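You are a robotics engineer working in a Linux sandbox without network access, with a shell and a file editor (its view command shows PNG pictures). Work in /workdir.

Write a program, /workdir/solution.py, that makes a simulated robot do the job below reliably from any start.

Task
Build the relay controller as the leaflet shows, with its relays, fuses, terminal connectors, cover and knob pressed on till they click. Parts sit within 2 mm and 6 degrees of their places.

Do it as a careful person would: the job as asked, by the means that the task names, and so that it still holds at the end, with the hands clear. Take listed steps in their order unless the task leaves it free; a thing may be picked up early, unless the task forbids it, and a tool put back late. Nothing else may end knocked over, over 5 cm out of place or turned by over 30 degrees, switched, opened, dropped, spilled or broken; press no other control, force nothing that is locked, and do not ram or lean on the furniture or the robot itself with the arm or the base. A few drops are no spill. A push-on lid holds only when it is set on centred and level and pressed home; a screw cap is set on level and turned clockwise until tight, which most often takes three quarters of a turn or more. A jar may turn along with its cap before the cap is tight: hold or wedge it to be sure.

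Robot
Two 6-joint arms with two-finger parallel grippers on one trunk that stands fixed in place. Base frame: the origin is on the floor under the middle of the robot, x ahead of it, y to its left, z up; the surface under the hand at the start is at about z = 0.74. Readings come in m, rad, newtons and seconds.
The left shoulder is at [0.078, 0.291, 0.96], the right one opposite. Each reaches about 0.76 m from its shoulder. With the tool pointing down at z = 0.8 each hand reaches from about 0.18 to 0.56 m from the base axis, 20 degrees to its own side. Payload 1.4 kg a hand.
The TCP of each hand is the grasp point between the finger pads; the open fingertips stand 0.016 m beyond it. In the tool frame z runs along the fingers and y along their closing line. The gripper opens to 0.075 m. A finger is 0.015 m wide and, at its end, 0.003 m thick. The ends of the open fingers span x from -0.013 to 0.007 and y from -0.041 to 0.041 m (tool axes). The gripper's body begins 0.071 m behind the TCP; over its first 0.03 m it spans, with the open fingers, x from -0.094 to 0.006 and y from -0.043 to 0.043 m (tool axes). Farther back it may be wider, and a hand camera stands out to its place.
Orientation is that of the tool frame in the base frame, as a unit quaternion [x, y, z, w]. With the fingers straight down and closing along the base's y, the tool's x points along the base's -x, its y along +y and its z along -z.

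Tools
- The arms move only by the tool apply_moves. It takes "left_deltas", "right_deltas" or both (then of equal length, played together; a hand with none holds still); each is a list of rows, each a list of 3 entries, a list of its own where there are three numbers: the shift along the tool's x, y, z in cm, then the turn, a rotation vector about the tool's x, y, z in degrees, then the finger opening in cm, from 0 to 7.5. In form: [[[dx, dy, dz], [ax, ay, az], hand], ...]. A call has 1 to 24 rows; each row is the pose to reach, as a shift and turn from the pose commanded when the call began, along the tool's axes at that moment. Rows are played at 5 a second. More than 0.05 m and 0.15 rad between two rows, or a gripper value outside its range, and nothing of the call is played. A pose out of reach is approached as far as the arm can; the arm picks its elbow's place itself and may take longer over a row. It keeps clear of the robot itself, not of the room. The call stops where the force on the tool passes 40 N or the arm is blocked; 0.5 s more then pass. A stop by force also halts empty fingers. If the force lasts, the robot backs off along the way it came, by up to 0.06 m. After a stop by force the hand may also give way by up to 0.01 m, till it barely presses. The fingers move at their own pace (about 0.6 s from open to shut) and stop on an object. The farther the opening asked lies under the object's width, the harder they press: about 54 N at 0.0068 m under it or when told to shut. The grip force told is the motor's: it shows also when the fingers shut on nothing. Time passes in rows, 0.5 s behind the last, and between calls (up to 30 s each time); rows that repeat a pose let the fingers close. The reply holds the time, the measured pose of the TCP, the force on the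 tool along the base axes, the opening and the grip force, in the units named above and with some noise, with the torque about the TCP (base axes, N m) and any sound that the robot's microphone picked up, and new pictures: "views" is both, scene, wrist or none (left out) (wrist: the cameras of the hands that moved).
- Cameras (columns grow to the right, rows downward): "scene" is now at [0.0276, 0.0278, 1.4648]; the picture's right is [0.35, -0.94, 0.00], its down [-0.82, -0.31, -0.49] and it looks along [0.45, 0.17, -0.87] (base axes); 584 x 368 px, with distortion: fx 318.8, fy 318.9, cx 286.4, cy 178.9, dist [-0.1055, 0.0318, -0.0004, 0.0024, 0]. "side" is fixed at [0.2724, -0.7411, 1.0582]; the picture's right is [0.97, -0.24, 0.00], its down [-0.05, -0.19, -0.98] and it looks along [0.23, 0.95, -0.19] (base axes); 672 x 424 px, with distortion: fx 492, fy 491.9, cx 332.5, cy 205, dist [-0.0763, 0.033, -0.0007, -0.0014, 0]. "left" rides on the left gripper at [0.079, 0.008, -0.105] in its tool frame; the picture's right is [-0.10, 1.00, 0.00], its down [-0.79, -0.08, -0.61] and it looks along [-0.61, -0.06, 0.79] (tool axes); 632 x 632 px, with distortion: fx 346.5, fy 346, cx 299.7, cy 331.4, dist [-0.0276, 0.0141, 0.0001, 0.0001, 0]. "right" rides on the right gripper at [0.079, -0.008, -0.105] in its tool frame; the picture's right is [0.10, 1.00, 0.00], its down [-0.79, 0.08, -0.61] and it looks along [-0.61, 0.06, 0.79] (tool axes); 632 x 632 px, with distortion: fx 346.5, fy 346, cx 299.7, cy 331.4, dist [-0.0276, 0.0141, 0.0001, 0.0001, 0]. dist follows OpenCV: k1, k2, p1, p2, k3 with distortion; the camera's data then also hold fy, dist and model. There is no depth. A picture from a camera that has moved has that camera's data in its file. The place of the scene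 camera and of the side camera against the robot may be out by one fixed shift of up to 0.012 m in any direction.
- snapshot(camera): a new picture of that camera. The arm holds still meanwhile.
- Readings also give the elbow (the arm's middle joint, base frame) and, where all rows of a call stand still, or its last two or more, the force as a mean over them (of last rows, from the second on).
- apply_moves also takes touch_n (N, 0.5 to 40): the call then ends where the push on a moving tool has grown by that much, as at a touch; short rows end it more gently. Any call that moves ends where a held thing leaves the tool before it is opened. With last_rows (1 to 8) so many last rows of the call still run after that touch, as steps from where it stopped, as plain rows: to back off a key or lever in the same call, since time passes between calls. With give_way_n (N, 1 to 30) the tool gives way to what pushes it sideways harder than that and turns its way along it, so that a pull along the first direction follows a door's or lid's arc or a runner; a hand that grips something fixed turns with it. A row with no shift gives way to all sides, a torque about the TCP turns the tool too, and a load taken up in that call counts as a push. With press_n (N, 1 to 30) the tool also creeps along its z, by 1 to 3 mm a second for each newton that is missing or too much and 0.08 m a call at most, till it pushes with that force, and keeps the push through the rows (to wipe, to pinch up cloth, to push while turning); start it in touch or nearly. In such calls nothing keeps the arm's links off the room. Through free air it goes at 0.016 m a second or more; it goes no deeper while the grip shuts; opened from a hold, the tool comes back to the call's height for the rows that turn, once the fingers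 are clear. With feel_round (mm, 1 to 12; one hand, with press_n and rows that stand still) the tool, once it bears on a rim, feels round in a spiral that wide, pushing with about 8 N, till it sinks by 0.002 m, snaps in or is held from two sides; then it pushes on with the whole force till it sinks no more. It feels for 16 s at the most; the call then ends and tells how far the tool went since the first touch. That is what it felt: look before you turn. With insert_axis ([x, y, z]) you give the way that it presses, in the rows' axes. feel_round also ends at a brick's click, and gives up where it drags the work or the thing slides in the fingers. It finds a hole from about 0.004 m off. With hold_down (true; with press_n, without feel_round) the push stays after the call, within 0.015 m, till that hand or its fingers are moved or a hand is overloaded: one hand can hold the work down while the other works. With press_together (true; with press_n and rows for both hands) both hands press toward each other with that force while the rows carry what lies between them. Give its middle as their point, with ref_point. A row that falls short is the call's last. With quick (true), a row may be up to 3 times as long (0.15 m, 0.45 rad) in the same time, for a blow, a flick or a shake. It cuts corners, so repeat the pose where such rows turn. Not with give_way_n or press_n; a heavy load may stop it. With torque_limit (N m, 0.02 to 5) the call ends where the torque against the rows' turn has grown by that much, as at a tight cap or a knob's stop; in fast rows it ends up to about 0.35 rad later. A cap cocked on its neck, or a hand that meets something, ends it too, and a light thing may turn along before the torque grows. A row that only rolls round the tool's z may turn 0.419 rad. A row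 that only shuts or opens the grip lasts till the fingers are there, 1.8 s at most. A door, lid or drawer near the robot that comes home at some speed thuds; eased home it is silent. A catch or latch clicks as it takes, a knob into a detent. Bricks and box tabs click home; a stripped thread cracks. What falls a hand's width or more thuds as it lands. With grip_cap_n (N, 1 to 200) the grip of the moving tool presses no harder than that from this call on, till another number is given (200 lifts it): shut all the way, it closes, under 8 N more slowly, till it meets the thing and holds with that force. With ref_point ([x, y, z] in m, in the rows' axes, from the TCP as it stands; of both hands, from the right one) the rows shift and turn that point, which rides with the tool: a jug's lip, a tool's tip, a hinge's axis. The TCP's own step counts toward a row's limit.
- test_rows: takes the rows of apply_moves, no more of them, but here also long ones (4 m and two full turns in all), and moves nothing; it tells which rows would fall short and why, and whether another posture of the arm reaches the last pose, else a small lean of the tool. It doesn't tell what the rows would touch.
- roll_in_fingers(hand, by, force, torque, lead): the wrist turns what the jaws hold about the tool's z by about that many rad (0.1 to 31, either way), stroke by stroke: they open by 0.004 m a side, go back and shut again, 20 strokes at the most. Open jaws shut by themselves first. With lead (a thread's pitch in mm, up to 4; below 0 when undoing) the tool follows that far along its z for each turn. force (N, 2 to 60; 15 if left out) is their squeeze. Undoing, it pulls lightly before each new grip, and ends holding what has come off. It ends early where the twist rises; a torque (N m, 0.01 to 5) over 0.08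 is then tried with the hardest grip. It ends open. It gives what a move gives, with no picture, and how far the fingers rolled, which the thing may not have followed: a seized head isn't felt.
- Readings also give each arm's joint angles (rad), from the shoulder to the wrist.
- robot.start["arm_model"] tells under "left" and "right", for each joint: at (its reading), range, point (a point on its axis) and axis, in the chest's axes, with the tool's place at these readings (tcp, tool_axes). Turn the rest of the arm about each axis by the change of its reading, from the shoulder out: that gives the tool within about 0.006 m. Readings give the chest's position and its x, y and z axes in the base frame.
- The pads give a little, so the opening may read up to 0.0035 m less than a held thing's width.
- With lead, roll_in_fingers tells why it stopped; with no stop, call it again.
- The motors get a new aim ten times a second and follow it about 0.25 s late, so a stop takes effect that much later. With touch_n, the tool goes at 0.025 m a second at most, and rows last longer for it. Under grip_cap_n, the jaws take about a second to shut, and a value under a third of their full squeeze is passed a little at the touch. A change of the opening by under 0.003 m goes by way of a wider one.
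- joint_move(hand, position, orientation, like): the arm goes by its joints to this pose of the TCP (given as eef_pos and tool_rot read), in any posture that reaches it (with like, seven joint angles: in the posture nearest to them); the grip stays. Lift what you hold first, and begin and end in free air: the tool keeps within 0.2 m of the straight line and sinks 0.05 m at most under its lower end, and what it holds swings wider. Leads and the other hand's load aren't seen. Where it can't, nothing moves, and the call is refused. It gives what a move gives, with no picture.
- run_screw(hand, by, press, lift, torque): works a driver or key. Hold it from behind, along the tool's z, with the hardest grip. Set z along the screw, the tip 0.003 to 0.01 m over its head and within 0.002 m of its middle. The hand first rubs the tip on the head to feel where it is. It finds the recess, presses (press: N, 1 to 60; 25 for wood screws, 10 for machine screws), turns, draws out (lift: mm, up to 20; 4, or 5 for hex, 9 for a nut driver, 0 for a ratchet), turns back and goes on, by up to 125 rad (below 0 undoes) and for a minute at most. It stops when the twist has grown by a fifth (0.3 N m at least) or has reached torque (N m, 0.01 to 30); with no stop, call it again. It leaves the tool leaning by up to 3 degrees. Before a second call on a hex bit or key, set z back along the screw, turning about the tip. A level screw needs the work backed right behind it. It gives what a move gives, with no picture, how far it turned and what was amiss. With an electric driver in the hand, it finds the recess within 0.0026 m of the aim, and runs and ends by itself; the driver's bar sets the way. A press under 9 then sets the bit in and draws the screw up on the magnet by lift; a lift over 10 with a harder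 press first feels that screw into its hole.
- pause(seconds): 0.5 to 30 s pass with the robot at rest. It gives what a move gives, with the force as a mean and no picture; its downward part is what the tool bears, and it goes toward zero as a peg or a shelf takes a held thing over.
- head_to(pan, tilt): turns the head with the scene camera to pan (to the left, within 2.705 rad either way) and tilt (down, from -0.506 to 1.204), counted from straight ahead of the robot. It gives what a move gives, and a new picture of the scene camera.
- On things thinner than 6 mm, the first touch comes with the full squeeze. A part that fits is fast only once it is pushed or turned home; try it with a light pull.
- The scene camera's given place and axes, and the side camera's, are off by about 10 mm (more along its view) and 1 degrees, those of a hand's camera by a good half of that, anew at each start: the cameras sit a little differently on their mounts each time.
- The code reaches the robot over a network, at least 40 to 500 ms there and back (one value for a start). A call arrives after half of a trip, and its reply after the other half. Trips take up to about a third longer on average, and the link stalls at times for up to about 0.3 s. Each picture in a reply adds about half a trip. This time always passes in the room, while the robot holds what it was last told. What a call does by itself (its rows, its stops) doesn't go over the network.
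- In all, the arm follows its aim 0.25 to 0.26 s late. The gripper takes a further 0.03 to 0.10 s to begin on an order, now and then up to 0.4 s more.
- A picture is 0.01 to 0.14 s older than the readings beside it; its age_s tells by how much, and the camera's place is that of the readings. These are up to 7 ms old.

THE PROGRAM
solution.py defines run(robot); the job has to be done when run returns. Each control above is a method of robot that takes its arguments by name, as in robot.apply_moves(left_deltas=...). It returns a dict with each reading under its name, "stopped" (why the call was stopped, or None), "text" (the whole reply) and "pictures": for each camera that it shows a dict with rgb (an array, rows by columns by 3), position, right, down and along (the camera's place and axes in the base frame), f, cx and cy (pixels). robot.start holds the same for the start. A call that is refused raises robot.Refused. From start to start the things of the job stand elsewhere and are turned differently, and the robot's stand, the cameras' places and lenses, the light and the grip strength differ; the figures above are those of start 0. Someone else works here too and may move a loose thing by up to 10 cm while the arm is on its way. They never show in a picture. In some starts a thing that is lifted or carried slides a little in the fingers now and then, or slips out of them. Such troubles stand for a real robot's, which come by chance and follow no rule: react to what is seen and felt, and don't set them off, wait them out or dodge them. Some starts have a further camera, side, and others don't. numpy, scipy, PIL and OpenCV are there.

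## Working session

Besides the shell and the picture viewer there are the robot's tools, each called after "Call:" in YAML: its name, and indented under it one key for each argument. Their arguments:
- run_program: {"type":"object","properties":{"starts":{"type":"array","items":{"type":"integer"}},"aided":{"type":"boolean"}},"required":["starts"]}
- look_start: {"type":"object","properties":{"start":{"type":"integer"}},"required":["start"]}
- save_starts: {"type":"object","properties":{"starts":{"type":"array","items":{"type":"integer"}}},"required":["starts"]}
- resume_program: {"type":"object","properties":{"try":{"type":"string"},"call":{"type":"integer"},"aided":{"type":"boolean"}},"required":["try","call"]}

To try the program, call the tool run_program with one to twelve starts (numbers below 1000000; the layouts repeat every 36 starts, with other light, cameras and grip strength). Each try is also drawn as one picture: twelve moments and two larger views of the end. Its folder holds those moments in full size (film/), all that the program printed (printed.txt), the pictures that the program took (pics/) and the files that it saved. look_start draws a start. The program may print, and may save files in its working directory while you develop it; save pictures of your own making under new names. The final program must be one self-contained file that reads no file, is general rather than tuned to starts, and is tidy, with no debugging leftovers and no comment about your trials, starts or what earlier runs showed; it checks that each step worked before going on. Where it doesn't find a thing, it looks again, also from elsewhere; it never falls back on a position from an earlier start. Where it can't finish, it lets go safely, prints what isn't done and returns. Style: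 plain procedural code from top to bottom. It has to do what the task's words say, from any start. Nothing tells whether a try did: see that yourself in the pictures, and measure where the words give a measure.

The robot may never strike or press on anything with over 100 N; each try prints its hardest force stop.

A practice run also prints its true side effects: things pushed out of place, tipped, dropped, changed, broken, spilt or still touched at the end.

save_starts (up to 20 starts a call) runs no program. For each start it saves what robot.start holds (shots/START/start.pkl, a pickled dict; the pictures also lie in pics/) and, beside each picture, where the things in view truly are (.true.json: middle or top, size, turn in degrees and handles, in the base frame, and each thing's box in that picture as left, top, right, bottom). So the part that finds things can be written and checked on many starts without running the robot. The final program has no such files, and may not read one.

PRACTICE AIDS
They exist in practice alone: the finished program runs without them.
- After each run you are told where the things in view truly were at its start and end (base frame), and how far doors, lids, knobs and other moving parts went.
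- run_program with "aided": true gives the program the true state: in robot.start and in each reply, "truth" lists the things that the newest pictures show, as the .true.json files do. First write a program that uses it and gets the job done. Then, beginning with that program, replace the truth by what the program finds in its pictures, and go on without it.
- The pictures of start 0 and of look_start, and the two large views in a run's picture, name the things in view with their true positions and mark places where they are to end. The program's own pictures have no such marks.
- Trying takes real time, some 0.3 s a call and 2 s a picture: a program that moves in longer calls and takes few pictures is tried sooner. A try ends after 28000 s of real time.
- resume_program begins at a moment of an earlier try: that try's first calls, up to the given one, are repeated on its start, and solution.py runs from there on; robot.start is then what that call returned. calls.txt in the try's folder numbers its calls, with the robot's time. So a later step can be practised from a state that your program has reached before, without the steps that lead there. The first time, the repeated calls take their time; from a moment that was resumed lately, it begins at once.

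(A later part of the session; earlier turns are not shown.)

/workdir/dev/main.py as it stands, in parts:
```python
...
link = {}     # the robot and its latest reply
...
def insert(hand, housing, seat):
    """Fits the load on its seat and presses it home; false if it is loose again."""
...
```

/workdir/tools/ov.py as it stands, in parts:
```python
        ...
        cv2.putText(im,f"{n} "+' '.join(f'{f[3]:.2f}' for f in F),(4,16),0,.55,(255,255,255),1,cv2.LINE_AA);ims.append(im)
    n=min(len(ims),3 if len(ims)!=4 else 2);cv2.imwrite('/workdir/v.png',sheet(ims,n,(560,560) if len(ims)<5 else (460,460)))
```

```bash
cd /workdir && cat src/j_world.py src/i_unit.py src/h_plan.py
```

```text
# ---------------------------------------------------------------- keeping track of what is on the table

def known(kind):
    return [thing for thing in things if thing["kind"] == kind]


def forget(thing):
    things[:] = [other for other in things if other is not thing]


def bodies(chosen):
    return [(thing["shape"], thing["pose"]) for thing in chosen]


def roughly(kind, spot):
    """A small part of which only the place is known."""
    _, width, height = np.sort(SHAPES[kind]["high"] - SHAPES[kind]["low"])
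    bulk = drum(0, [np.hypot(width, height) / 2 + 2] * 2, (0, height), PAINTS[kind], 10)
    return dict(kind=kind, shape=shape_of([bulk], 3), pose=shift(spot[0], spot[1], TABLE_Z), sure=False)


def square(size):
    return np.ones((size, size), np.uint8)


def covered(view, hiding, border):
    """The pixels behind some bodies, or within some pixels of them."""
    mask = np.zeros(tuple(view["size"][::-1]), np.uint8)
    for shape, pose in hiding:
        if carry(inv(view["pose"]) @ pose, shape["corners"])[:, 2].max() > 20:
            mask |= outline(view, shape["solids"], pose, np.zeros(2), view["size"])
    return cv2.dilate(mask, square(2 * border + 1)) > 0


def in_plain_sight(view, points, hidden):
    pixels = project(view, points)
    return (within(view, pixels, 4) & (sample(hidden.astype(np.float32), pixels) < 0.5)
            & (carry(inv(view["pose"]), points)[..., 2] > 20))


def table_map(view):
    """Notes the table's outline; gives a grid of spots and how far each lies within something standing there."""
    brown = cv2.morphologyEx((table_likeness(view["tint"]) > 0.2).astype(np.uint8), cv2.MORPH_OPEN, square(3))
    _, regions, stats, _ = cv2.connectedComponentsWithStats(brown)
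    rows, columns = np.nonzero(regions == 1 + stats[1:, cv2.CC_STAT_AREA].argmax())
    link["table"] = ConvexHull(ground(view, np.c_[columns, rows][::5], TABLE_Z)[:, :2]).equations
    xs, ys = np.arange(100.0, 1000, 6), np.arange(-600.0, 900, 6)
    spots = lattice(xs, ys, [TABLE_Z + 8]).reshape(len(xs), len(ys), 3)
    taken = cv2.medianBlur((sample(brown.astype(np.float32), project(view, spots)) < 0.5).astype(np.uint8), 5)
    return spots, 6 * cv2.distanceTransform(taken, cv2.DIST_L2, 3) * on_table(spots[:, :, None], 8)


def find_large(view, kind):
    """Seeks a large thing all over the table, next to the leaflet last; gives its fit, or None."""
    spots, depth = table_map(view)
    shape = known(kind)[0]["shape"] if known(kind) else SHAPES[kind]
    half, yaws = min(shape["high"][:2]), np.arange(0, 180 if kind in ("tray", "housing") else 360, 12)
    for shunned in ({*LARGE, "leaflet"} - {kind}, {*LARGE} - {kind}):
        others = covered(view, bodies(thing for thing in things if thing["kind"] in shunned), 0)
        chosen = (depth > 0.6 * half) & (depth < 1.3 * half + 20) & in_plain_sight(view, spots, others)
        x, y, _ = spots[::2, ::2][chosen[::2, ::2]].T
        if len(x):
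            result = best_fit(view, shape,
                              lying_flat(kind, x[:, None], y[:, None], yaws).reshape(-1, 4, 4), True, 25, 12)
            if result["share"] > 0.5 and slant(result["pose"][:3, 2], UP) < 10:
                return result
    return None


def find_leaflet(view):
    """Marks the room taken by the leaflet, which stands leaning away from the robot, as out of bounds."""
    spots, depth = table_map(view)
    large = covered(view, bodies(thing for thing in things if thing["kind"] in LARGE), 8)
    core = (depth > 26) & in_plain_sight(view, spots, large)
    count, regions, stats, _ = cv2.connectedComponentsWithStats(core.astype(np.uint8))
    if count > 1:
        region = (regions == 1 + stats[1:, cv2.CC_STAT_AREA].argmax()).astype(np.uint8)
        corners = cv2.convexHull(spots[cv2.dilate(region, square(9)) * depth > 0][:, :2].astype(np.float32))[:, 0]
        things[:] = [thing for thing in things if thing["kind"] != "leaflet"]
        levels = np.array([0, 12, 25, 50, 80, 120, 170, 240])
        steps = [(np.array([(x + low / 2, y, z) for x, y in corners.astype(float) for z in (0, high)]), WHITE, True)
                 for low, high in zip(levels, levels[1:])]
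        things.append(dict(kind="leaflet", shape=shape_of(steps, 3), pose=shift(0, 0, TABLE_Z)))


def table_top(view):
    """The pixels that lie well within the table's outline, and those too far off for a hand's camera."""
    spots = ground(view, np.stack(np.meshgrid(*(np.arange(1.5, size, 4) for size in view["size"])), -1), TABLE_Z)
    far = norm(spots - view["pose"][:3, 3], axis=-1) > (520 if view["hand"] else np.inf)
    return [cv2.resize(mask.astype(np.uint8), tuple(view["size"])) > 0
            for mask in (on_table(spots[:, :, None], 7), far)]


def blobs(view):
    """Kind, pixel and place of each patch of colour that may be a loose small part, and the hidden pixels."""
    border, opened, least_girth = (9, 3, 8) if view["hand"] else (2, 1, 5)
    labels, (table, far), found = view["labels"], table_top(view), []
    large = bodies(thing for thing in things if thing["kind"] not in (*PAINTS, "tray"))
    hidden = covered(view, large, border) | covered(view, view["screens"], 24) | far
    neutral = (((labels >= NEUTRAL) | (view["image"].max(-1) < 52))
               & ~covered(view, bodies(known("tray")), border) & table)
    for index, kind in enumerate(list(PAINTS)[:NEUTRAL] + [None]):
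        mask = ((labels == index if kind else neutral) & ~hidden).astype(np.uint8)
        mask = cv2.morphologyEx(mask, cv2.MORPH_OPEN, square(max(opened, 2 * (kind is None))))
        mask = cv2.morphologyEx(mask, cv2.MORPH_CLOSE, square(border | 1))
        _, regions, stats, centres = cv2.connectedComponentsWithStats(mask)
        spots = ground(view, centres[1:], TABLE_Z + 25)
        spots = np.where(over_tray(spots)[:, None], spots, ground(view, centres[1:], TABLE_Z + 12))
        scales = carry(inv(view["pose"]), spots)[:, 2] / view["focal"][0]
        areas = stats[1:, cv2.CC_STAT_AREA] * scales ** 2
        least_area, inset = (130, -4) if kind else (180, 8)
        for k in np.nonzero((areas > least_area) & (areas < 3500) & on_table(spots[:, None], inset))[0]:
            region = (regions == k + 1).astype(np.uint8)
            if (2 * cv2.distanceTransform(region, cv2.DIST_L2, 3).max() - 1) * scales[k] > least_girth:
                shade = kind or ("knob" if np.median(view["image"][region > 0]) < 65 else "grey connector")
                found.append(dict(kind=shade, pixel=centres[k + 1], spot=spots[k], area=areas[k]))
            neutral &= cv2.dilate(region, square(border + 3 | 1)) == 0
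    near = 17 if view["hand"] else 26
    distinct = [blob for blob in found if not any(
        other["area"] > 1.8 * blob["area"] and norm(other["spot"] - blob["spot"]) < near for other in found)]
    return distinct, hidden


def follow_large(view, thing):
    """Brings the pose of a large thing up to date, if enough of it is in the picture."""
    points, _, beside = top_colours(thing["shape"])
    points = carry(thing["pose"], points[~beside])
    shown = in_plain_sight(view, points, covered(view, view["screens"], 5))
    if shown.mean() < 0.25:
        return False
    bare = (sample(table_likeness(view["tint"]), project(view, points[shown])) > 0.3).mean()
    firmness, reaches = slack(thing["pose"], UP, 5, 3, 3, 1), (8, 5, 3, 2) if view["hand"] else (3, 2)
    result = fit(view, thing["shape"], thing["pose"], firmness, view["screens"], reaches)
    if result["share"] < 0.55 and (shown.mean() > 0.6 or bare > 0.2):
        result = sight(view, thing, 105 if bare > 0.2 else 21)
    if result["share"] >= 0.55:
        thing["pose"] = levelled(thing["kind"], result["pose"])
    return result["share"] >= 0.55


def notice(view):
    """Brings what is known up to date with a picture; gives the things seen, small ones with their pixel."""
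    seen = [thing for thing in things if thing["kind"] in LARGE and follow_large(view, thing)]
    found, hidden = blobs(view)
    unseen = [thing for thing in things if thing["kind"] in PAINTS]
    for blob in sorted(found, key=lambda blob: -blob["area"]):
        distances = [norm((middle_of(thing) - blob["spot"])[:2]) + 99 * (thing["kind"] != blob["kind"])
                     for thing in unseen]
        if min(distances, default=99) < 25:
            thing = unseen.pop(int(np.argmin(distances)))
            if not thing["sure"] or min(distances) > 12:
                thing.update(roughly(blob["kind"], blob["spot"]))
        else:
            thing = roughly(blob["kind"], blob["spot"])
            things.append(thing)
        thing["pixel"] = blob["pixel"]
        seen.append(thing)
    for thing in unseen:
        if in_plain_sight(view, middle_of(thing) + lattice([-7, 7], [-7, 7], [0]), hidden).all():
            forget(thing)
    return seen


def examine(view, thing):
    """Tells from a near picture just how a small part lies; true if it is such a part."""
    near = [other for other in things if other is not thing and (other.get("sure") or other["kind"] in LARGE)
            and norm((outskirts(other) - middle_of(thing))[:, :2], axis=1).min() < 60]
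    floor = TABLE_Z + relief(*(other for other in things if other["kind"] in PAINTS))[0].take(cells(middle_of(thing)))
    doubtful = covered(view, bodies(other for other in near if other["kind"] in LARGE), 0) & (view["labels"] >= NEUTRAL)
    marked = dict(view, labels=np.where(doubtful, -2, view["labels"]))
    best = identify(marked, thing["kind"], thing["pixel"], floor, view["screens"] + bodies(near))[0]
    if best["share"] > 0.4:
        attitude, rest = best["pose"], rest_of(best["pose"])
        thing.update(shape=SHAPES[thing["kind"]], pose=attitude)
        if slant(attitude[2, :3], rest[2, :3]) < 11:
            attitude = turn(Z, heading((attitude @ inv(rest))[:2, 0])) @ rest
        thing.update(pose=resting(thing["shape"], attitude, middle_of(thing), floor), sure=True)
    return best["share"] > 0.4


def standing_out(view, kind, background):
    """The pixels that look more like a small part of some kind than like the bodies that are expected there."""
    seen, pixels = view["tint"], np.stack(np.meshgrid(*map(np.arange, view["size"])), -1).reshape(-1, 2)
    expected = tint(lit(*render(view["pose"], background, rays(view, pixels))[1:3])).reshape(seen.shape)
    usual = np.min([norm(seen - np.roll(expected, by, (0, 1)), axis=-1) for by in lattice([-3, 0, 3], [-3, 0, 3])], 0)
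    own = np.min([norm(seen - shade, axis=-1) for shade in shades(PAINTS[kind])], 0)
    same_hue = np.minimum(view["labels"], NEUTRAL) == min(list(PAINTS).index(kind), NEUTRAL)
    return same_hue & (own + 0.05 < usual) & ~covered(view, view["screens"], 5)


def sunk(view, shape, pose, heights):
    """A part's pose, moved along the line of sight till it rests on what is under it."""
    ray = pose[:3, 3] - view["pose"][:3, 3]
    poses = shift(*np.outer(ray / ray[2], np.arange(25, -25, -0.5))) @ pose
    points = carry(poses, shape["points"])
    return poses[((points[..., 2] < TABLE_Z + heights.take(cells(points))).mean(1) > 0.015).argmax()]


def find_on(view, carrier, kind):
    """A small part of some kind that lies on or in a large thing, or None."""
    shape, small = SHAPES[kind], [thing for thing in things if thing["kind"] in PAINTS]
    background = view["screens"] + bodies(thing for thing in things if thing["kind"] in LARGE)
    odd, heights = standing_out(view, kind, background), cv2.erode(relief(*small)[0], square(3))
    marked = dict(view, labels=np.where(odd, list(PAINTS).index(kind), -1))
    mass = cv2.GaussianBlur(odd.astype(np.float32), (0, 0), 8) * covered(view, bodies([carrier]), 10)
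    for _ in range(4):
        _, peak, _, pixel = cv2.minMaxLoc(mass)
        if peak < 0.3:
            break
        cv2.circle(mass, pixel, 30, 0, -1)
        pixel, levels = np.array(pixel, float), np.arange(60)
        under = heights.take(cells(ground(view, pixel, TABLE_Z + 9 + levels[:, None])))
        pose = identify(marked, kind, pixel, TABLE_Z + levels[under >= levels].max(), background)[0]["pose"]
        pose = sunk(view, shape, pose, heights)
        result = fit(view, shape, pose, slack(pose, UP, 3, 6, 1, 6), background)
        if result["share"] > 0.47:
            return dict(kind=kind, shape=shape, pose=sunk(view, shape, result["pose"], heights), sure=True)
    return None


# ---------------------------------------------------------------- the controller as the leaflet shows it

def seat_at(x, y, z, *yaws):
    """The poses that a part may take in the housing, from its place on the board."""
    return shift(x, y, PCB_TOP + z) @ turn(Z, np.array(yaws or [0]))


PCB_TOP = 10.6
STEPS = [
    [("board", seat_at(0, 0, 0))],
    [("relay", seat_at(x, 0, 1)) for x in (-66, -45, -24, -3)],
    [("yellow fuse", seat_at(20, 0, 1, 0, 180)), ("red fuse", seat_at(37, 0, 1, 0, 180))],
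    [("green connector", seat_at(x, -41, 0.7)) for x in (-46, 0, 46)],
    [("grey connector", seat_at(30, 41, 0.7, 180)), ("orange connector", seat_at(-46, 41, 0.7, 180))],
    [("cover", seat_at(0, 0, 5.4))],
    [("knob", seat_at(63, 0, 43, 0, 15))],
]


def joined(shape, part, pose):
    """A shape with a part's shape added to it."""
    added = [(carry(pose, corners), colour, edged) for corners, colour, edged in part["solids"]]
    return shape_of(shape["solids"] + added, 2.2)


# ---------------------------------------------------------------- planning

BUILDER = "left"   # the hand that fits the parts; the other one only brings them within its reach
MOVE_COST, FUSE_PITCH = 30, -43
LARGE = ("housing", "board", "cover", "tray")
HANDLES = {"housing": slab(0, 0, 40, 16.5, (4, 8.9), SHELL), "board": slab(0, 0, 25, 17.2, (0, 10.7), SOCKET)}
DEPTHS = {"housing": [4.4], "board": [8], "cover": [13], "relay": [9], "knob": [11], "fuse": [14],
          "connector": [11, 6.5]}
WORK_ZONE = np.array([(-100, -68), (175, 68)])   # corners around the housing, with room for the tilted hand


def family(kind):
    return kind.split()[-1]


def rest_of(pose):
    """The one of the plain attitudes that a pose is nearest to."""
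    return RESTS[(RESTS[:, 2, :3] @ pose[2, :3]).argmax()]


def grip_on(corners, attitude, depth, pitch, lean=0, along=0):
    """The tool's pose and opening for gripping a solid, seen in an attitude in which the fingers close along y."""
    box = carry(attitude, corners)
    (x, y, _), (length, width, _) = (box.min(0) + box.max(0)) / 2, np.ptp(box, axis=0)
    share = np.clip(pitch / 43, -1, 1)
    x += along + share * (np.clip(length / 2 - 3.2, 0, 5) if pitch < 50 else 52 - pitch) - 2 * (1 - abs(share))
    z = box[:, 2].max() - max(depth, 7 * bool(lean) + width / 2 * np.tan(np.radians(abs(lean)))) + 2.5 * abs(share)
    return inv(attitude) @ shift(x, y, z) @ pointing(0, pitch, lean) @ shift(-1.3, 0, -16), round(width)


def grips_at_rest(kind, rest, makeshift):
    """Ways to grip a thing lying in some attitude: tool pose in its frame, width, cost, and if it suits fitting."""
    upright, sort, shape, grips = bool(rest[2, 2] > 0.5), family(kind), SHAPES[kind], []
    for yaw in range(0, 360, 180 if kind in LARGE else 15):
        attitude, askew = turn(Z, yaw) @ rest, 0 if sort == "knob" and upright else abs((yaw + 45) % 90 - 45)
        endwise = abs(attitude[1, 2]) > 0.75
        corners = shape["corners"] if endwise or askew else HANDLES.get(kind, shape["solids"][0])[0]
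        deepest = min(np.ptp(carry(rest, corners)[:, 2]) - 1, 12)
        depths = DEPTHS[sort] if upright else [deepest] + [0.6 * deepest] * makeshift
        pitches = [0, 32, 45, 52] * makeshift if askew else [0, 10, 20, -12] + [32, 45] * (sort != "board")
        if kind not in LARGE:
            pitches += [55, -22, -31] * makeshift + ([] if askew else [52] + [FUSE_PITCH] * upright)
        leans = [0, -14, 14, -22, 22] if sort == "cover" and makeshift else [0]
        places = [0, -35, 35, -65, 65] if sort == "cover" else [0, -35, 35] if kind in LARGE else [0]
        for depth, pitch, lean, along in lattice(depths, pitches, leans, places):
            grip, width = grip_on(corners, attitude, depth, pitch, lean, along)
            fits = upright and not (lean or along or askew) and (width > 20 or sort not in ("relay", "fuse"))
            fits = fits and (abs(pitch) <= 20 if kind in LARGE else pitch in (0, FUSE_PITCH * (sort == "fuse")))
            cost = 25 * endwise + 4 * (depth < depths[0]) + abs(lean) + askew + abs(along) / 3
            grips.append((grip, width, cost, fits))
    if sort == "housing" and makeshift:
        for x, yaw, pitch in lattice([-85, 85], [-90, 90], [0, 20, 32, 45]):
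            grips.append((*grip_on(slab(x, 0, 5, 9, (0, 16), SHELL)[0], turn(Z, yaw), 11, pitch), 40, False))
    return grips


def efforts(hand, layers, poses, grips, widths, makeshift=True):
    """How awkward it is for a hand to hold a thing at each pose in each grip, and the room that it has there."""
    tools = poses[:, None] @ grips
    cost, grades, spare = np.full(tools.shape[:2], np.inf), np.zeros(tools.shape[:2], int), np.zeros(tools.shape[:2])
    steep = tools[..., 2, 2] < -0.55
    spare[steep] = np.minimum(leeway(hand, tools[steep]), leeway(hand, shift(0, 0, 25) @ tools[steep]))
    for width in np.unique(widths):
        chosen = (spare > (0.5 if makeshift else 2.5)) & (widths == width)
        if chosen.any():
            grades[chosen] = room(layers, tools[chosen], gripper_points(width))
            cost[chosen] = (MARGIN_COSTS[grades[chosen]] + 60 / (spare[chosen] + 1)
                            + slant(tools[chosen][:, :3, 2], -UP) / 6)
    return cost, grades


def free_places(thing, layers, rests, wanted=lambda spots: True):
    """Poses at which a thing may be set down on the table in some attitudes, with room to grip it anew."""
    spots, shape = lattice(np.arange(235.0, 540, 12), np.arange(-230.0, 680, 12)), thing["shape"]
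    free = cv2.distanceTransform((layers[0] == 0).astype(np.uint8), cv2.DIST_L2, 3).take(cells(spots))
    free = np.minimum(free, 90) * on_table(spots[:, None], 45) * wanted(spots)
    merit = free - norm(spots - (330, 120), axis=1) / 40
    spots = spots[[k for k in best_distinct(merit, spots[:, None], 50, 26) if free[k] > 0]]
    poses = []
    for rest in rests:
        turned = np.array([resting(shape, turn(Z, yaw) @ rest, np.zeros(3), TABLE_Z) for yaw in range(0, 360, 30)])
        placed, foot = (shift(*spots.T, 0)[:, None] @ turned).reshape(-1, 4, 4), footprint(shape, rest, 6)
        poses.append(placed[(room(layers, placed, foot) == len(layers)) & on_table(carry(placed, foot), 10)])
    return np.concatenate(poses)


def over_tray(points):
    """Which of some points lie over the tray."""
    over = [(np.abs(carry(inv(tray["pose"]), points)[:, :2]) < tray["shape"]["high"][:2] - 4).all(1)
            for tray in known("tray")]
    return np.any([np.zeros(len(points), bool), *over], axis=0)


def may_stick(thing):
    """True of a fuse that stands with its blades in the tray."""
    return family(thing["kind"]) == "fuse" and thing["pose"][2, 2] > 0.9 and over_tray(outskirts(thing)).any()


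def plan(thing, goals, goal_costs, fitting):
    """The first move on the cheapest way, by way of free places, to bring a thing to one of the goal poses; or None."""
    layers, rest, count = relief(thing), rest_of(thing["pose"]), len(goals)
    rests = [RESTS[0]] if rest[2, 2] > 0.5 else [RESTS[0], rest] if rest[2, 2] > -0.5 else RESTS[[0, 1, 5]]
    stable = rests
    if family(thing["kind"]) == "fuse":
        rests, stable = np.unique([rest, *RESTS[:3]], axis=0), RESTS[0 if may_stick(thing) else 1:3]
    for staged, makeshift, most_moves in ((False, False, 2), (True, False, 7), (True, True, np.inf)):
        ways = [grip for each in rests for grip in grips_at_rest(thing["kind"], each, makeshift)]
        grips, widths, costs, fits = map(np.array, zip(*ways))
        poses = np.concatenate([goals, [thing["pose"]]] + ([free_places(thing, layers, stable)] if staged else []))
        cost, grades = map(np.array, zip(*[efforts(hand, layers, poses, grips, widths, makeshift) for hand in SIDE]))
        for tried in thing.get("tried", []):
            cost[:, count] += 15 * (np.abs(grips - tried).max((1, 2)) < 0.01)
        if may_stick(thing):   # the other hand needs the greater part of the tray
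            on_own_side = np.array(list(SIDE.values())) * (thing["pose"] - known("tray")[0]["pose"])[1, 3] > 0
            cost[~on_own_side, count] = np.inf
        if fitting:
            cost[:, :count] += np.where(fits & (np.array(list(SIDE)) == BUILDER)[:, None, None], 0, np.inf)
        left_to_do = np.r_[goal_costs - np.min(goal_costs), np.full(len(poses) - count, np.inf)]
        for _ in range(4):
            onward = cost + left_to_do[:, None] + costs
            onward[:, count] = np.inf
            total = cost + onward.min(1, keepdims=True) + MOVE_COST
            left_to_do[count:] = total.min((0, 2))[count:]
        if left_to_do[count] < most_moves * MOVE_COST:
            hand, grip = np.unravel_index(total[:, count].argmin(), (len(SIDE), len(grips)))
            target = onward[hand, :, grip].argmin()
            return dict(hand=list(SIDE)[hand], grip=grips[grip], width=widths[grip], target=poses[target],
                        goal=target if target < count else None, margins=MARGINS[grades[hand, [count, target], grip]])
    return None


def distance_to_zone(sites, points):
    """How far the nearest of some points lies outside the work zone of a housing at each site."""
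    local = carry(inv(sites), points)[..., :2]
    return norm(np.maximum(0, np.maximum(WORK_ZONE[0] - local, local - WORK_ZONE[1])), axis=-1).min(-1)


def outskirts(thing):
    return carry(thing["pose"], thing["shape"]["points"][::7])


def site_costs(housing, sites):
    """How ill each pose of the housing suits the work to be done on it, counting what would have to be cleared away."""
    out = sites[:, :2, 3] - shoulder(BUILDER)[:2]
    cost = ((norm(out, axis=1) - 375) / 18) ** 2 + (np.einsum("ni,ni->n", unit(out), sites[:, :2, 0]) / 0.17) ** 2
    tools = np.concatenate([shift(np.array([20, 37]), 0, 27) @ pointing(0, FUSE_PITCH) @ shift(0, 0, -16)]
                           + [shift(x, y, 42) @ pointing(np.array([0, 180])) for x in (-60, 60) for y in (-41, 41)])
    cost += 150 / np.maximum(leeway(BUILDER, sites[:, None] @ tools).min(1), 1e-3)
    cost[~on_table(carry(sites, housing["shape"]["corners"]), 20)] = np.inf
    for thing in things:
        if thing is not housing:
            distance = distance_to_zone(sites, outskirts(thing))
            clearing = {"tray": 1e4, "leaflet": 1e4, "board": 70, "cover": 60}.get(thing["kind"], 30)
            cost += np.where(distance > 0, 6 * np.exp(-distance / 15), clearing)
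    return cost


def best_sites(housing):
    """The poses for the housing that suit the work best, and their costs."""
    radius, bearing, yaw = lattice(np.arange(320, 461, 14), np.arange(-50, 51, 2.5), [-105, -90, -75, 75, 90, 105]).T
    sites = shift(*shoulder(BUILDER)[:2], TABLE_Z) @ turn(Z, bearing) @ shift(radius, 0, 0) @ turn(Z, yaw)
    cost = site_costs(housing, sites)
    chosen = best_distinct(-cost, carry(sites, [(-90, 0, 0), (90, 0, 0)]), 30, 8)
    return sites[chosen], cost[chosen]
```

```bash
cd /workdir && cat > solution.py <<'EOF'
import sys; sys.path.insert(0,'/workdir/dev')
import wrap
def run(robot):
    m=wrap.M.locate
    def locate(kind):
        if wrap.link['reply']['clock']>520 or kind=='yellow fuse' or (kind=='relay' and wrap.link['reply']['clock']>420): raise RuntimeError('enough')
        return m(kind)
    wrap.M.locate=locate
    wrap.run(robot)
EOF
cat src/e_calib.py src/g_room.py
```

```text
# ---------------------------------------------------------------- finding large things

def lying_flat(kind, x, y, yaw):
    return shift(x, y, TABLE_Z - SHAPES[kind]["low"][2]) @ turn(Z, yaw)


def levelled(kind, pose):
    return lying_flat(kind, *pose[:2, 3], heading(pose[:2, 0]))


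def best_fit(view, shape, trials, loose, apart=10, keep=3):
    """A large thing's best fit from among trial poses."""
    firmness, results = slack(trials[0], UP, 30, 15, *((15, 3) if loose else (4, 1))), []
    blurs, reaches = ((7, 3.5), (6, 4, 2.5, 2)) if view["hand"] else ((3, 1.5), (3, 2, 2))
    for trial in by_colours(view, shape, trials, apart, keep):
        rough = blend(view, shape, trial, firmness, view["screens"], blurs)
        results.append(fit(view, shape, rough, firmness, view["screens"], reaches))
        if results[-1]["share"] > 0.7:
            break
    return max(results, key=lambda result: result["share"])


def sight(view, thing, reach, loose=False):
    """Finds a large thing within reach of where it was."""
    x, y, yaw = lattice(spread(reach, 7), spread(reach, 7), spread(min(reach / 3, 42), 7)).T
    return best_fit(view, thing["shape"], thing["pose"] @ shift(x, y, 0) @ turn(Z, yaw), loose)


def yellow_end(view, pose):
    """Above zero where the housing's yellow mark shows as a pose has it, below zero where it shows at the other end."""
    marks = carry(pose @ turn(Z, np.array([0, 180])), lattice([-87, -85], np.arange(-48, -33, 2), [16]))
    pixels = project(view, marks)
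    yellow = (sample(view["tint"], pixels)[..., 1] > 0.45).mean(1) - 0.4
    return (yellow * within(view, pixels).all(1)) @ (1, -1)


# ---------------------------------------------------------------- calibrating the arms and cameras

def solve_calibration(sightings):
    """Joint offsets, camera mounts and landmark places that agree best with all sightings."""
    marks = list({id(s["thing"]): s["thing"] for s in sightings}.values())
    which = [[mark is s["thing"] for mark in marks].index(True) for s in sightings]
    noise = np.diag(np.array([1, 1, 1, 0.25, 0.25, 0.25]) ** 2)
    scales = [np.linalg.cholesky(inv(inv(s["weight"] + 1e-4 * np.eye(6)) + noise * (1 if s["hand"] else 16))).T
              for s in sightings]
    fingers = {hand: np.linalg.cholesky(arms[hand]["finger weight"] + 1e-6 * np.eye(6)).T for hand in SIDE}

    def unpack(v):
        offsets = {hand: v[12 * i:12 * i + 6] for i, hand in enumerate(SIDE)}
        eyes = {hand: arms[hand]["stated eye"] @ twist(v[12 * i + 6:12 * i + 12]) for i, hand in enumerate(SIDE)}
        places = [lying_flat(mark["kind"], *place) for mark, place in zip(marks, v[30:].reshape(-1, 3))]
        return offsets, eyes, twist(v[24:30]), places

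    def misfits(v):
        offsets, eyes, head, places = unpack(v)
        errors = []
        for s, index, scale in zip(sightings, which, scales):
            camera = (forward(s["hand"], s["stated"] + offsets[s["hand"]]) @ eyes[s["hand"]] if s["hand"]
                      else s["stated"] @ head)
            error = scale @ untwist(inv(camera @ s["seen"]) @ places[index])
            errors.append(error / (1 + error @ error / 12) ** 0.4)
        for i, hand in enumerate(SIDE):
            errors += [offsets[hand] / (1, 1.5, 1.5, 2, 2, 3), v[12 * i + 6:12 * i + 12] / (6, 6, 8, 0.4, 0.4, 0.4),
                       fingers[hand] @ untwist(arms[hand]["finger eye"] @ inv(eyes[hand]))]
        return np.concatenate(errors + [v[24:30] / (10, 10, 15, 1, 1, 1)])

    first = [np.r_[arms[hand]["offset"], untwist(inv(arms[hand]["stated eye"]) @ arms[hand]["eye"])] for hand in SIDE]
    first += [untwist(link["head"])] + [np.r_[mark["pose"][:2, 3], heading(mark["pose"][:2, 0])] for mark in marks]
    result = least_squares(misfits, np.concatenate(first), max_nfev=12, x_scale="jac")
    offsets, eyes, link["head"], places = unpack(result.x)
    for hand in SIDE:
        arms[hand].update(offset=offsets[hand], eye=eyes[hand])
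    for mark, place in zip(marks, places):
        mark["pose"] = place


def sighting(view, thing, result):
    return dict(hand=view["hand"], stated=view["stated"], seen=inv(view["pose"]) @ result["pose"],
                weight=result["weight"], thing=thing)


# ---------------------------------------------------------------- room for the hand

MAP_SIZE, MAP_CENTRE = (1100, 1700), np.array([100, 800])
MARGINS, MARGIN_COSTS = np.array([0, 1, 3, 6, 10]), np.array([np.inf, 20, 6, 2, 0])
GRIPPER_BODY = [((-96, -80), (-46, 46), (-70, -51)), ((-96, 9), (-66, 66), (-103, -69)),
                ((-84, -4), (-40, 40), (-206, -103)), ((9, 76), (-16, 16), (-135, -108)),
                ((76, 101), (-26, 26), (-130, -101))]


def stamp(heights, points, value):
    corners = np.round((points[:, :2] + MAP_CENTRE)[:, ::-1] * 8).astype(np.int32)
    cv2.fillConvexPoly(heights, cv2.convexHull(corners), value, shift=3)


def relief(*without):
    """How high things stand over the table, a pixel to the mm, grown by each of the margins."""
    heights = np.zeros(MAP_SIZE, np.uint8)
    solids = [carry(thing["pose"], solid[0]) for thing in things if not any(thing is other for other in without)
              for solid in thing["shape"]["solids"]]
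    for corners in sorted(solids, key=lambda corners: corners[:, 2].max()):
        stamp(heights, corners, int(np.clip(corners[:, 2].max() - TABLE_Z + 0.5, 1, 245)))
    grown = [cv2.dilate(heights, cv2.getStructuringElement(cv2.MORPH_ELLIPSE, (2 * margin + 1,) * 2))
             for margin in MARGINS[1:]]
    return np.array([layer + (layer > 0) * np.uint8(margin // 2) for layer, margin in zip(grown, MARGINS[1:])])


def cells(points):
    spots = np.clip(points[..., :2] + np.float32(MAP_CENTRE + 0.5), 0, np.float32(MAP_SIZE) - 1).astype(np.int32)
    return spots[..., 0] * MAP_SIZE[1] + spots[..., 1]


def room(layers, poses, points):
    """For each pose, the index of the widest margin by which points that ride with it clear everything."""
    grades = []
    for batch in np.array_split(poses.astype(np.float32), 1 + len(poses) // 300):
        spots = carry(batch, points)
        heights, places = spots[..., 2] - TABLE_Z, cells(spots)
        grades.append(sum((heights > layer.take(places)).all(1).astype(int) for layer in layers))
    return np.concatenate(grades)


@cache
def gripper_points(width):
    """Points on the outside of the gripper, holding something this wide and slightly opened."""
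    points, levels = [], np.r_[16, 13.8, np.arange(11, -16, -3), np.arange(-20, -43, -5.5)]
    for side, slackness, z in lattice([-1, 1], [0, 4], levels):
        front, back, thick = (np.interp(-z, -FINGER_SECTIONS[:, 0], FINGER_SECTIONS[:, k]) for k in (1, 2, 3))
        inner = width / 2 + slackness
        section = np.linspace((front, inner + thick), (back, inner), 3 + int((front - back) / 14))
        points += [(x, side * y, z) for x, y in [(front, inner), *section]]
    for box in GRIPPER_BODY:
        filled = lattice(*[np.linspace(low, high, 2 + int((high - low) / 20)) for low, high in box])
        points += list(filled[((filled == filled.min(0)) | (filled == filled.max(0))).sum(1) > (box[2][0] < -200)])
    return np.array(points, np.float32)


def footprint(shape, rest, border):
    """Points just over the table, under a thing in some attitude and for a border around it, in the thing's frame."""
    corners = carry(rest, shape["corners"])
    low, high = corners.min(0), corners.max(0)
    across = [np.linspace(a - border, b + border, 3 + int((b - a + 2 * border) / 13))
              for a, b in zip(low[:2], high[:2])]
    return carry(inv(rest), lattice(*across, [low[2] + 0.5]))


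def on_table(points, border):
    return (points[..., :2] @ link["table"][:, :2].T + link["table"][:, 2] < -border).all((-1, -2))
```

Call:
run_program:
  starts: [302,308]
  aided: true

```text
start 302: the program ran to its end; ended at 431 s after 204 calls; force stops 0; side effects: none; picture: runs/051_start302/film.png
truly, at the start (base frame, m): grey controller housing middle [0.496, 0.161, 0.751], turned 172.0 degrees; green controller board middle [0.297, 0.361, 0.768], turned -83.0 degrees; blue plug-in relay middle [0.248, -0.202, 0.756], turned 139.0 degrees; blue plug-in relay middle [0.538, -0.091, 0.756], turned -178.0 degrees; blue plug-in relay middle [0.438, 0.037, 0.756], turned 175.0 degrees; blue plug-in relay middle [0.232, 0.188, 0.756], turned -165.0 degrees; yellow blade fuse middle [0.511, 0.027, 0.744], turned -69.0 degrees; red blade fuse middle [0.406, -0.314, 0.744], turned -65.0 degrees; green terminal connector middle [0.232, 0.13, 0.752], turned 108.0 degrees; green terminal connector middle [0.364, 0.167, 0.752], turned -166.0 degrees; green terminal connector middle [0.326, -0.223, 0.752], turned 13.0 degrees; orange terminal connector middle [0.511, -0.17, 0.752], turned 147.0 degrees; grey terminal connector middle [0.586, -0.17, 0.752], turned -24.0 degrees; grey controller cover middle [0.511, 0.363, 0.758], turned 29.0 degrees; black knob middle [0.329, 0.124, 0.748], turned -10.0 degrees; white parts tray middle [0.38, -0.1, 0.746], turned -90.0 degrees
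truly, at the end (base frame, m): grey controller housing middle [0.324, 0.586, 0.751], turned 138.0 degrees; green controller board middle [0.324, 0.586, 0.777], turned 138.0 degrees; blue plug-in relay middle [0.248, -0.202, 0.756], turned 139.0 degrees; blue plug-in relay middle [0.538, -0.091, 0.756], turned -178.0 degrees; blue plug-in relay middle [0.357, 0.556, 0.768], turned 137.0 degrees; blue plug-in relay middle [0.373, 0.542, 0.768], turned 138.0 degrees; yellow blade fuse middle [0.511, 0.027, 0.744], turned -69.0 degrees; red blade fuse middle [0.406, -0.314, 0.744], turned -65.0 degrees; green terminal connector middle [0.232, 0.13, 0.752], turned 108.0 degrees; green terminal connector middle [0.364, 0.167, 0.752], turned -166.0 degrees; green terminal connector middle [0.326, -0.223, 0.752], turned 13.0 degrees; orange terminal connector middle [0.511, -0.17, 0.752], turned 147.0 degrees; grey terminal connector middle [0.586, -0.17, 0.752], turned -24.0 degrees; grey controller cover middle [0.511, 0.363, 0.758], turned 29.0 degrees; black knob middle [0.329, 0.124, 0.748], turned -10.0 degrees
fitted: board
fitted: relay
fitted: relay
stopped because enough; not fitted: relay, relay, yellow fuse, red fuse, green connector, green connector, green connector, grey connector, orange connector, cover, knob
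calls 204 clock 430.6 cpu 25

start 308: the program ran to its end; ended at 432 s after 214 calls; force stops 0; side effects: none; picture: runs/051_start308/film.png
truly, at the start (base frame, m): grey controller housing middle [0.607, 0.329, 0.751], turned 124.0 degrees; green controller board middle [0.397, 0.441, 0.768], turned -111.0 degrees; blue plug-in relay middle [0.683, -0.051, 0.756], turned -59.0 degrees; blue plug-in relay middle [0.44, 0.164, 0.756], turned -109.0 degrees; blue plug-in relay middle [0.564, 0.182, 0.756], turned 113.0 degrees; blue plug-in relay middle [0.369, 0.014, 0.756], turned 135.0 degrees; yellow blade fuse middle [0.476, -0.265, 0.744], turned -161.0 degrees; red blade fuse middle [0.335, -0.037, 0.744], turned 41.0 degrees; green terminal connector middle [0.392, 0.23, 0.752], turned -169.0 degrees; green terminal connector middle [0.465, 0.29, 0.752], turned -74.0 degrees; green terminal connector middle [0.33, 0.217, 0.752], turned -38.0 degrees; orange terminal connector middle [0.643, 0.035, 0.752], turned 171.0 degrees; grey terminal connector middle [0.473, 0.094, 0.752], turned 137.0 degrees; grey controller cover middle [0.709, 0.525, 0.758], turned -171.0 degrees; black knob middle [0.387, 0.188, 0.748], turned 114.0 degrees; white parts tray middle [0.48, -0.05, 0.746], turned -90.0 degrees
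truly, at the end (base frame, m): grey controller housing middle [0.392, 0.426, 0.751], turned 110.0 degrees; green controller board middle [0.392, 0.426, 0.777], turned 110.0 degrees; blue plug-in relay middle [0.683, -0.051, 0.756], turned -59.0 degrees; blue plug-in relay middle [0.415, 0.363, 0.768], turned 110.0 degrees; blue plug-in relay middle [0.564, 0.182, 0.756], turned 113.0 degrees; blue plug-in relay middle [0.407, 0.384, 0.768], turned 110.0 degrees; yellow blade fuse middle [0.476, -0.265, 0.744], turned -161.0 degrees; red blade fuse middle [0.335, -0.037, 0.744], turned 41.0 degrees; green terminal connector middle [0.392, 0.23, 0.752], turned -169.0 degrees; green terminal connector middle [0.465, 0.29, 0.752], turned -74.0 degrees; green terminal connector middle [0.33, 0.217, 0.752], turned -38.0 degrees; orange terminal connector middle [0.643, 0.035, 0.752], turned 171.0 degrees; grey terminal connector middle [0.473, 0.094, 0.752], turned 137.0 degrees; grey controller cover middle [0.709, 0.525, 0.758], turned -171.0 degrees; black knob middle [0.387, 0.188, 0.748], turned 114.0 degrees
fitted: board
fitted: relay
fitted: relay
stopped because enough; not fitted: relay, relay, yellow fuse, red fuse, green connector, green connector, green connector, grey connector, orange connector, cover, knob
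calls 214 clock 431.7 cpu 26
```

```bash
cd /workdir; cp final_050.py solution.py; ls runs/050_start302 runs/050_start302/film; ls runs/050_start302/pics | wc -l; sed -n '1,3p;85,135p' runs/050_start302/calls.txt | cut -c1-200
```

```text
runs/050_start302:
calls.txt
film
film.png
pics
printed.txt
solution.py

runs/050_start302/film:
00_0s.png
01_22s.png
02_56s.png
03_72s.png
04_101s.png
05_129s.png
06_163s.png
07_205s.png
08_258s.png
09_309s.png
10_385s.png
11_460s.png
158
1 4.1 s apply_moves
2 4.5 s snapshot
3 9.8 s apply_moves
85 200.1 s apply_moves
86 200.4 s snapshot
87 205.2 s apply_moves
88 205.5 s snapshot
89 210.0 s apply_moves
90 212.8 s apply_moves
91 215.7 s apply_moves
92 216.1 s snapshot
93 219.1 s apply_moves
94 221.3 s apply_moves
95 223.2 s apply_moves
96 225.0 s apply_moves
97 230.8 s apply_moves
98 232.5 s apply_moves
99 235.5 s apply_moves
100 235.9 s snapshot
101 239.4 s apply_moves
102 239.8 s snapshot
103 243.7 s apply_moves
104 246.5 s apply_moves
105 249.3 s apply_moves
106 249.7 s snapshot
107 251.6 s apply_moves
108 252.0 s snapshot
109 254.7 s apply_moves
110 255.1 s snapshot
111 258.2 s apply_moves
112 261.1 s apply_moves
113 263.9 s apply_moves
114 264.2 s snapshot
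115 266.1 s apply_moves
116 266.5 s snapshot
117 270.6 s apply_moves
118 270.9 s snapshot
119 275.9 s apply_moves
120 278.8 s apply_moves
121 281.7 s apply_moves
122 282.0 s snapshot
123 283.9 s apply_moves
124 284.3 s snapshot
125 285.8 s apply_moves
126 288.2 s apply_moves
127 288.6 s snapshot
128 292.1 s apply_moves
129 295.0 s apply_moves
130 297.8 s apply_moves
131 298.2 s snapshot
132 300.0 s apply_moves
133 300.4 s snapshot
134 303.1 s apply_moves
135 303.4 s snapshot
```

```bash
cd /workdir && python tools/lg.py 051_start302 80 140 | cut -c1-170 | head -70
```

```text
 ENG80 .78(-0.5,2.0,z14.0) .85(-0.3,-3.1,z17.9) .85(-0.1,1.9,z19.4) .87(0.2,-0.2,z4.1) .88(-0.1,-0.1,z0.8) PRE104 .89(-0.1,-0.2,z0.4) .86 lift=0.38
#111 240s mount relay: ir.76 ig.69 [l14 via 331,394,740 y-150] TAK114 .84 SET122 .86 ir.76 [l29] TAK135 .82
```

```bash
cd /workdir && ls runs/050_start302/pics | grep png | sed -n '20,48p' | tr '\n' ' '; cat tools/mont.py | head -30
```

```text
045_right.png 048_right.png 050_right.png 054_scene.png 056_left.png 063_left.png 072_left.png 074_left.png 080_left.png 089_left.png 098_left.png 101_left.png 106_left.png 108_left.png 110_left.png 113_left.png 117_left.png 127_left.png 129_left.png 134_left.png 136_left.png 138_left.png 143_left.png 145_left.png 147_left.png 152_left.png 154_left.png 157_left.png 162_left.png import sys,pickle,cv2,numpy as np
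sys.path.insert(0,'/workdir/dev')
from kin import *
def proj(p,X,C=None):
    C=campose(p) if C is None else C
    Y=(np.atleast_2d(X)-C[:3,3])@C[:3,:3]
    K=np.array([[p['f'],0,p['cx']],[0,p['fy'],p['cy']],[0,0,1]])
    return cv2.projectPoints(Y,np.zeros(3),np.zeros(3),K,np.array(p['dist'],float))[0][:,0]
def sheet(ims,n):
    while len(ims)%n: ims=ims+[np.zeros_like(ims[0])]
    return np.vstack([np.hstack(ims[i:i+n]) for i in range(0,len(ims),n)])
def crop(rgb,u,v,w,h,s,flip=True):
    im=cv2.getRectSubPix(rgb[:,:,::-1].copy(),(w,h),(float(round(u))+.5,float(round(v))+.5))
    im=cv2.resize(im,None,fx=s,fy=s,interpolation=cv2.INTER_CUBIC)
    return im[::-1,::-1].copy() if flip else im
```

```bash
cd /workdir && grep -n snapshot runs/050_start302/calls.txt | sed -n '20,45p' | awk '{printf "%s(%s) ", $1, $2}'; echo; grep -c head_to runs/050_start302/calls.txt; ls runs/050_start302/pics | grep png | sed -n '1,20p' | tr '\n' ' '; cat > /tmp/sh.py <<'EOF'
import sys,cv2,numpy as np,glob
run=sys.argv[1];ims=[]
for n in sys.argv[2:]:
    f=sorted(glob.glob(f'/workdir/runs/{run}/pics/{int(n):03d}_*.png'))[0]
    im=cv2.imread(f)
    if 'scene' not in f: im=im[::-1,::-1].copy()
    im=cv2.resize(im,(400,400*im.shape[0]//im.shape[1]),interpolation=cv2.INTER_AREA);c=np.zeros((400,400,3),np.uint8);c[:im.shape[0]]=im
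    cv2.putText(c,n,(5,20),0,.7,(0,255,255),2);ims.append(c)
while len(ims)%4: ims.append(ims[0]*0)
cv2.imwrite('/workdir/v.png',np.vstack([np.hstack(ims[i:i+4]) for i in range(0,len(ims),4)]))
EOF
cp /tmp/sh.py tools/pics.py; python tools/pics.py 050_start302 74 80 89 98 101 106 108 110 113 117 127 129
```

```text
55:55(131.5) 57:57(135.5) 61:61(145.2) 68:68(163.2) 76:76(179.7) 78:78(183.8) 82:82(194.4) 84:84(196.7) 86:86(200.4) 88:88(205.5) 92:92(216.1) 100:100(235.9) 102:102(239.8) 106:106(249.7) 108:108(252.0) 110:110(255.1) 114:114(264.2) 116:116(266.5) 118:118(270.9) 122:122(282.0) 124:124(284.3) 127:127(288.6) 131:131(298.2) 133:133(300.4) 135:135(303.4) 139:139(312.2) 
2
000_left.png 000_right.png 000_scene.png 000_side.png 002_left.png 005_right.png 006_scene.png 009_left.png 012_left.png 014_left.png 017_left.png 019_left.png 022_left.png 024_left.png 028_right.png 033_right.png 036_right.png 038_right.png 041_right.png 045_right.png 
```

View /workdir/v.png

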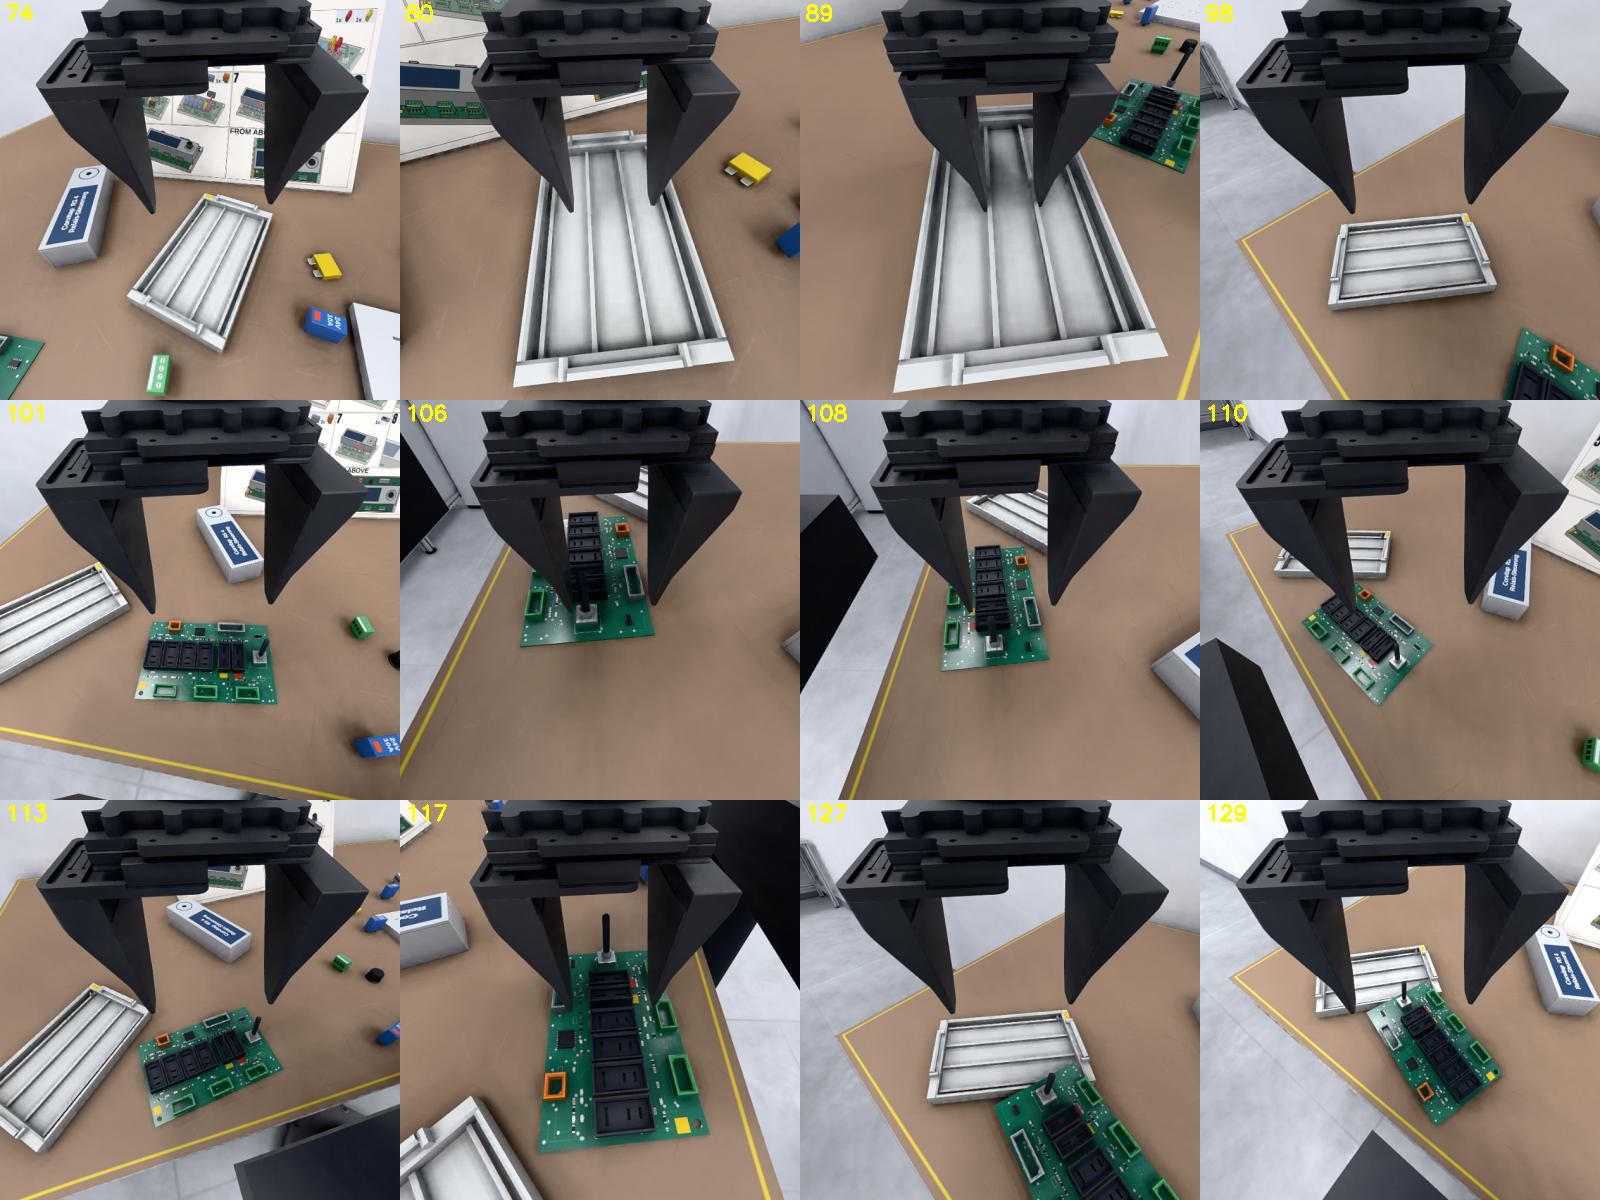

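```bash
cd /workdir && ls runs/050_start308/pics | grep png | sed -n '18,62p' | tr '\n' ' '; echo; grep -n head_to runs/050_start308/calls.txt | head -12 | tr '\n' ' '; cat runs/050_start308/printed.txt | cut -c1-200; python tools/lg.py 051_start308 0 140 | cut -c1-220 | head -20
```

```text
036_right.png 038_right.png 041_right.png 044_right.png 046_right.png 049_right.png 053_scene.png 055_left.png 058_left.png 064_left.png 074_left.png 081_left.png 084_left.png 086_left.png 089_left.png 091_left.png 093_left.png 096_left.png 098_left.png 101_left.png 103_left.png 105_left.png 108_left.png 110_left.png 112_left.png 115_left.png 117_left.png 119_left.png 122_left.png 124_scene.png 126_left.png 132_left.png 140_left.png 146_left.png 155_left.png 167_left.png 171_left.png 179_left.png 188_left.png 192_left.png 196_left.png 203_left.png 207_left.png 210_left.png 215_left.png 
5:5 10.0 s head_to 41:41 89.4 s head_to 98:98 212.2 s head_to fitted: board
stopped because the relay could not be fitted; not fitted: relay, relay, relay, relay, yellow fuse, red fuse, green connector, green connector, green connector, grey connector, orange connector, cover

#41 90s place_housing: CLEAR_AWAY <BOARD (408.2,438.4,741.6 Y-110.8@43 [l34] TAK45 .79 SET53 .73 [l33] TAK67 .11 .11 ✗75 [l33] TAK79 .73 SET88 .75
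#101 219s mount board: [l34] TAK103 .78 APP112 .69 .85 ENG118 .88(-0.5,1.1,z15.2) .86(-1.2,-3.1,z19.9) .83(0.7,2.0,z18.9) .97(0.1,0.1,z1.8) PRE138
```

```bash
cd /workdir && python tools/pics.py 050_start308 55 58 64 74 81 84 86 89 91 93 96 98 101 122 124 126
```

```text
(no output)
```

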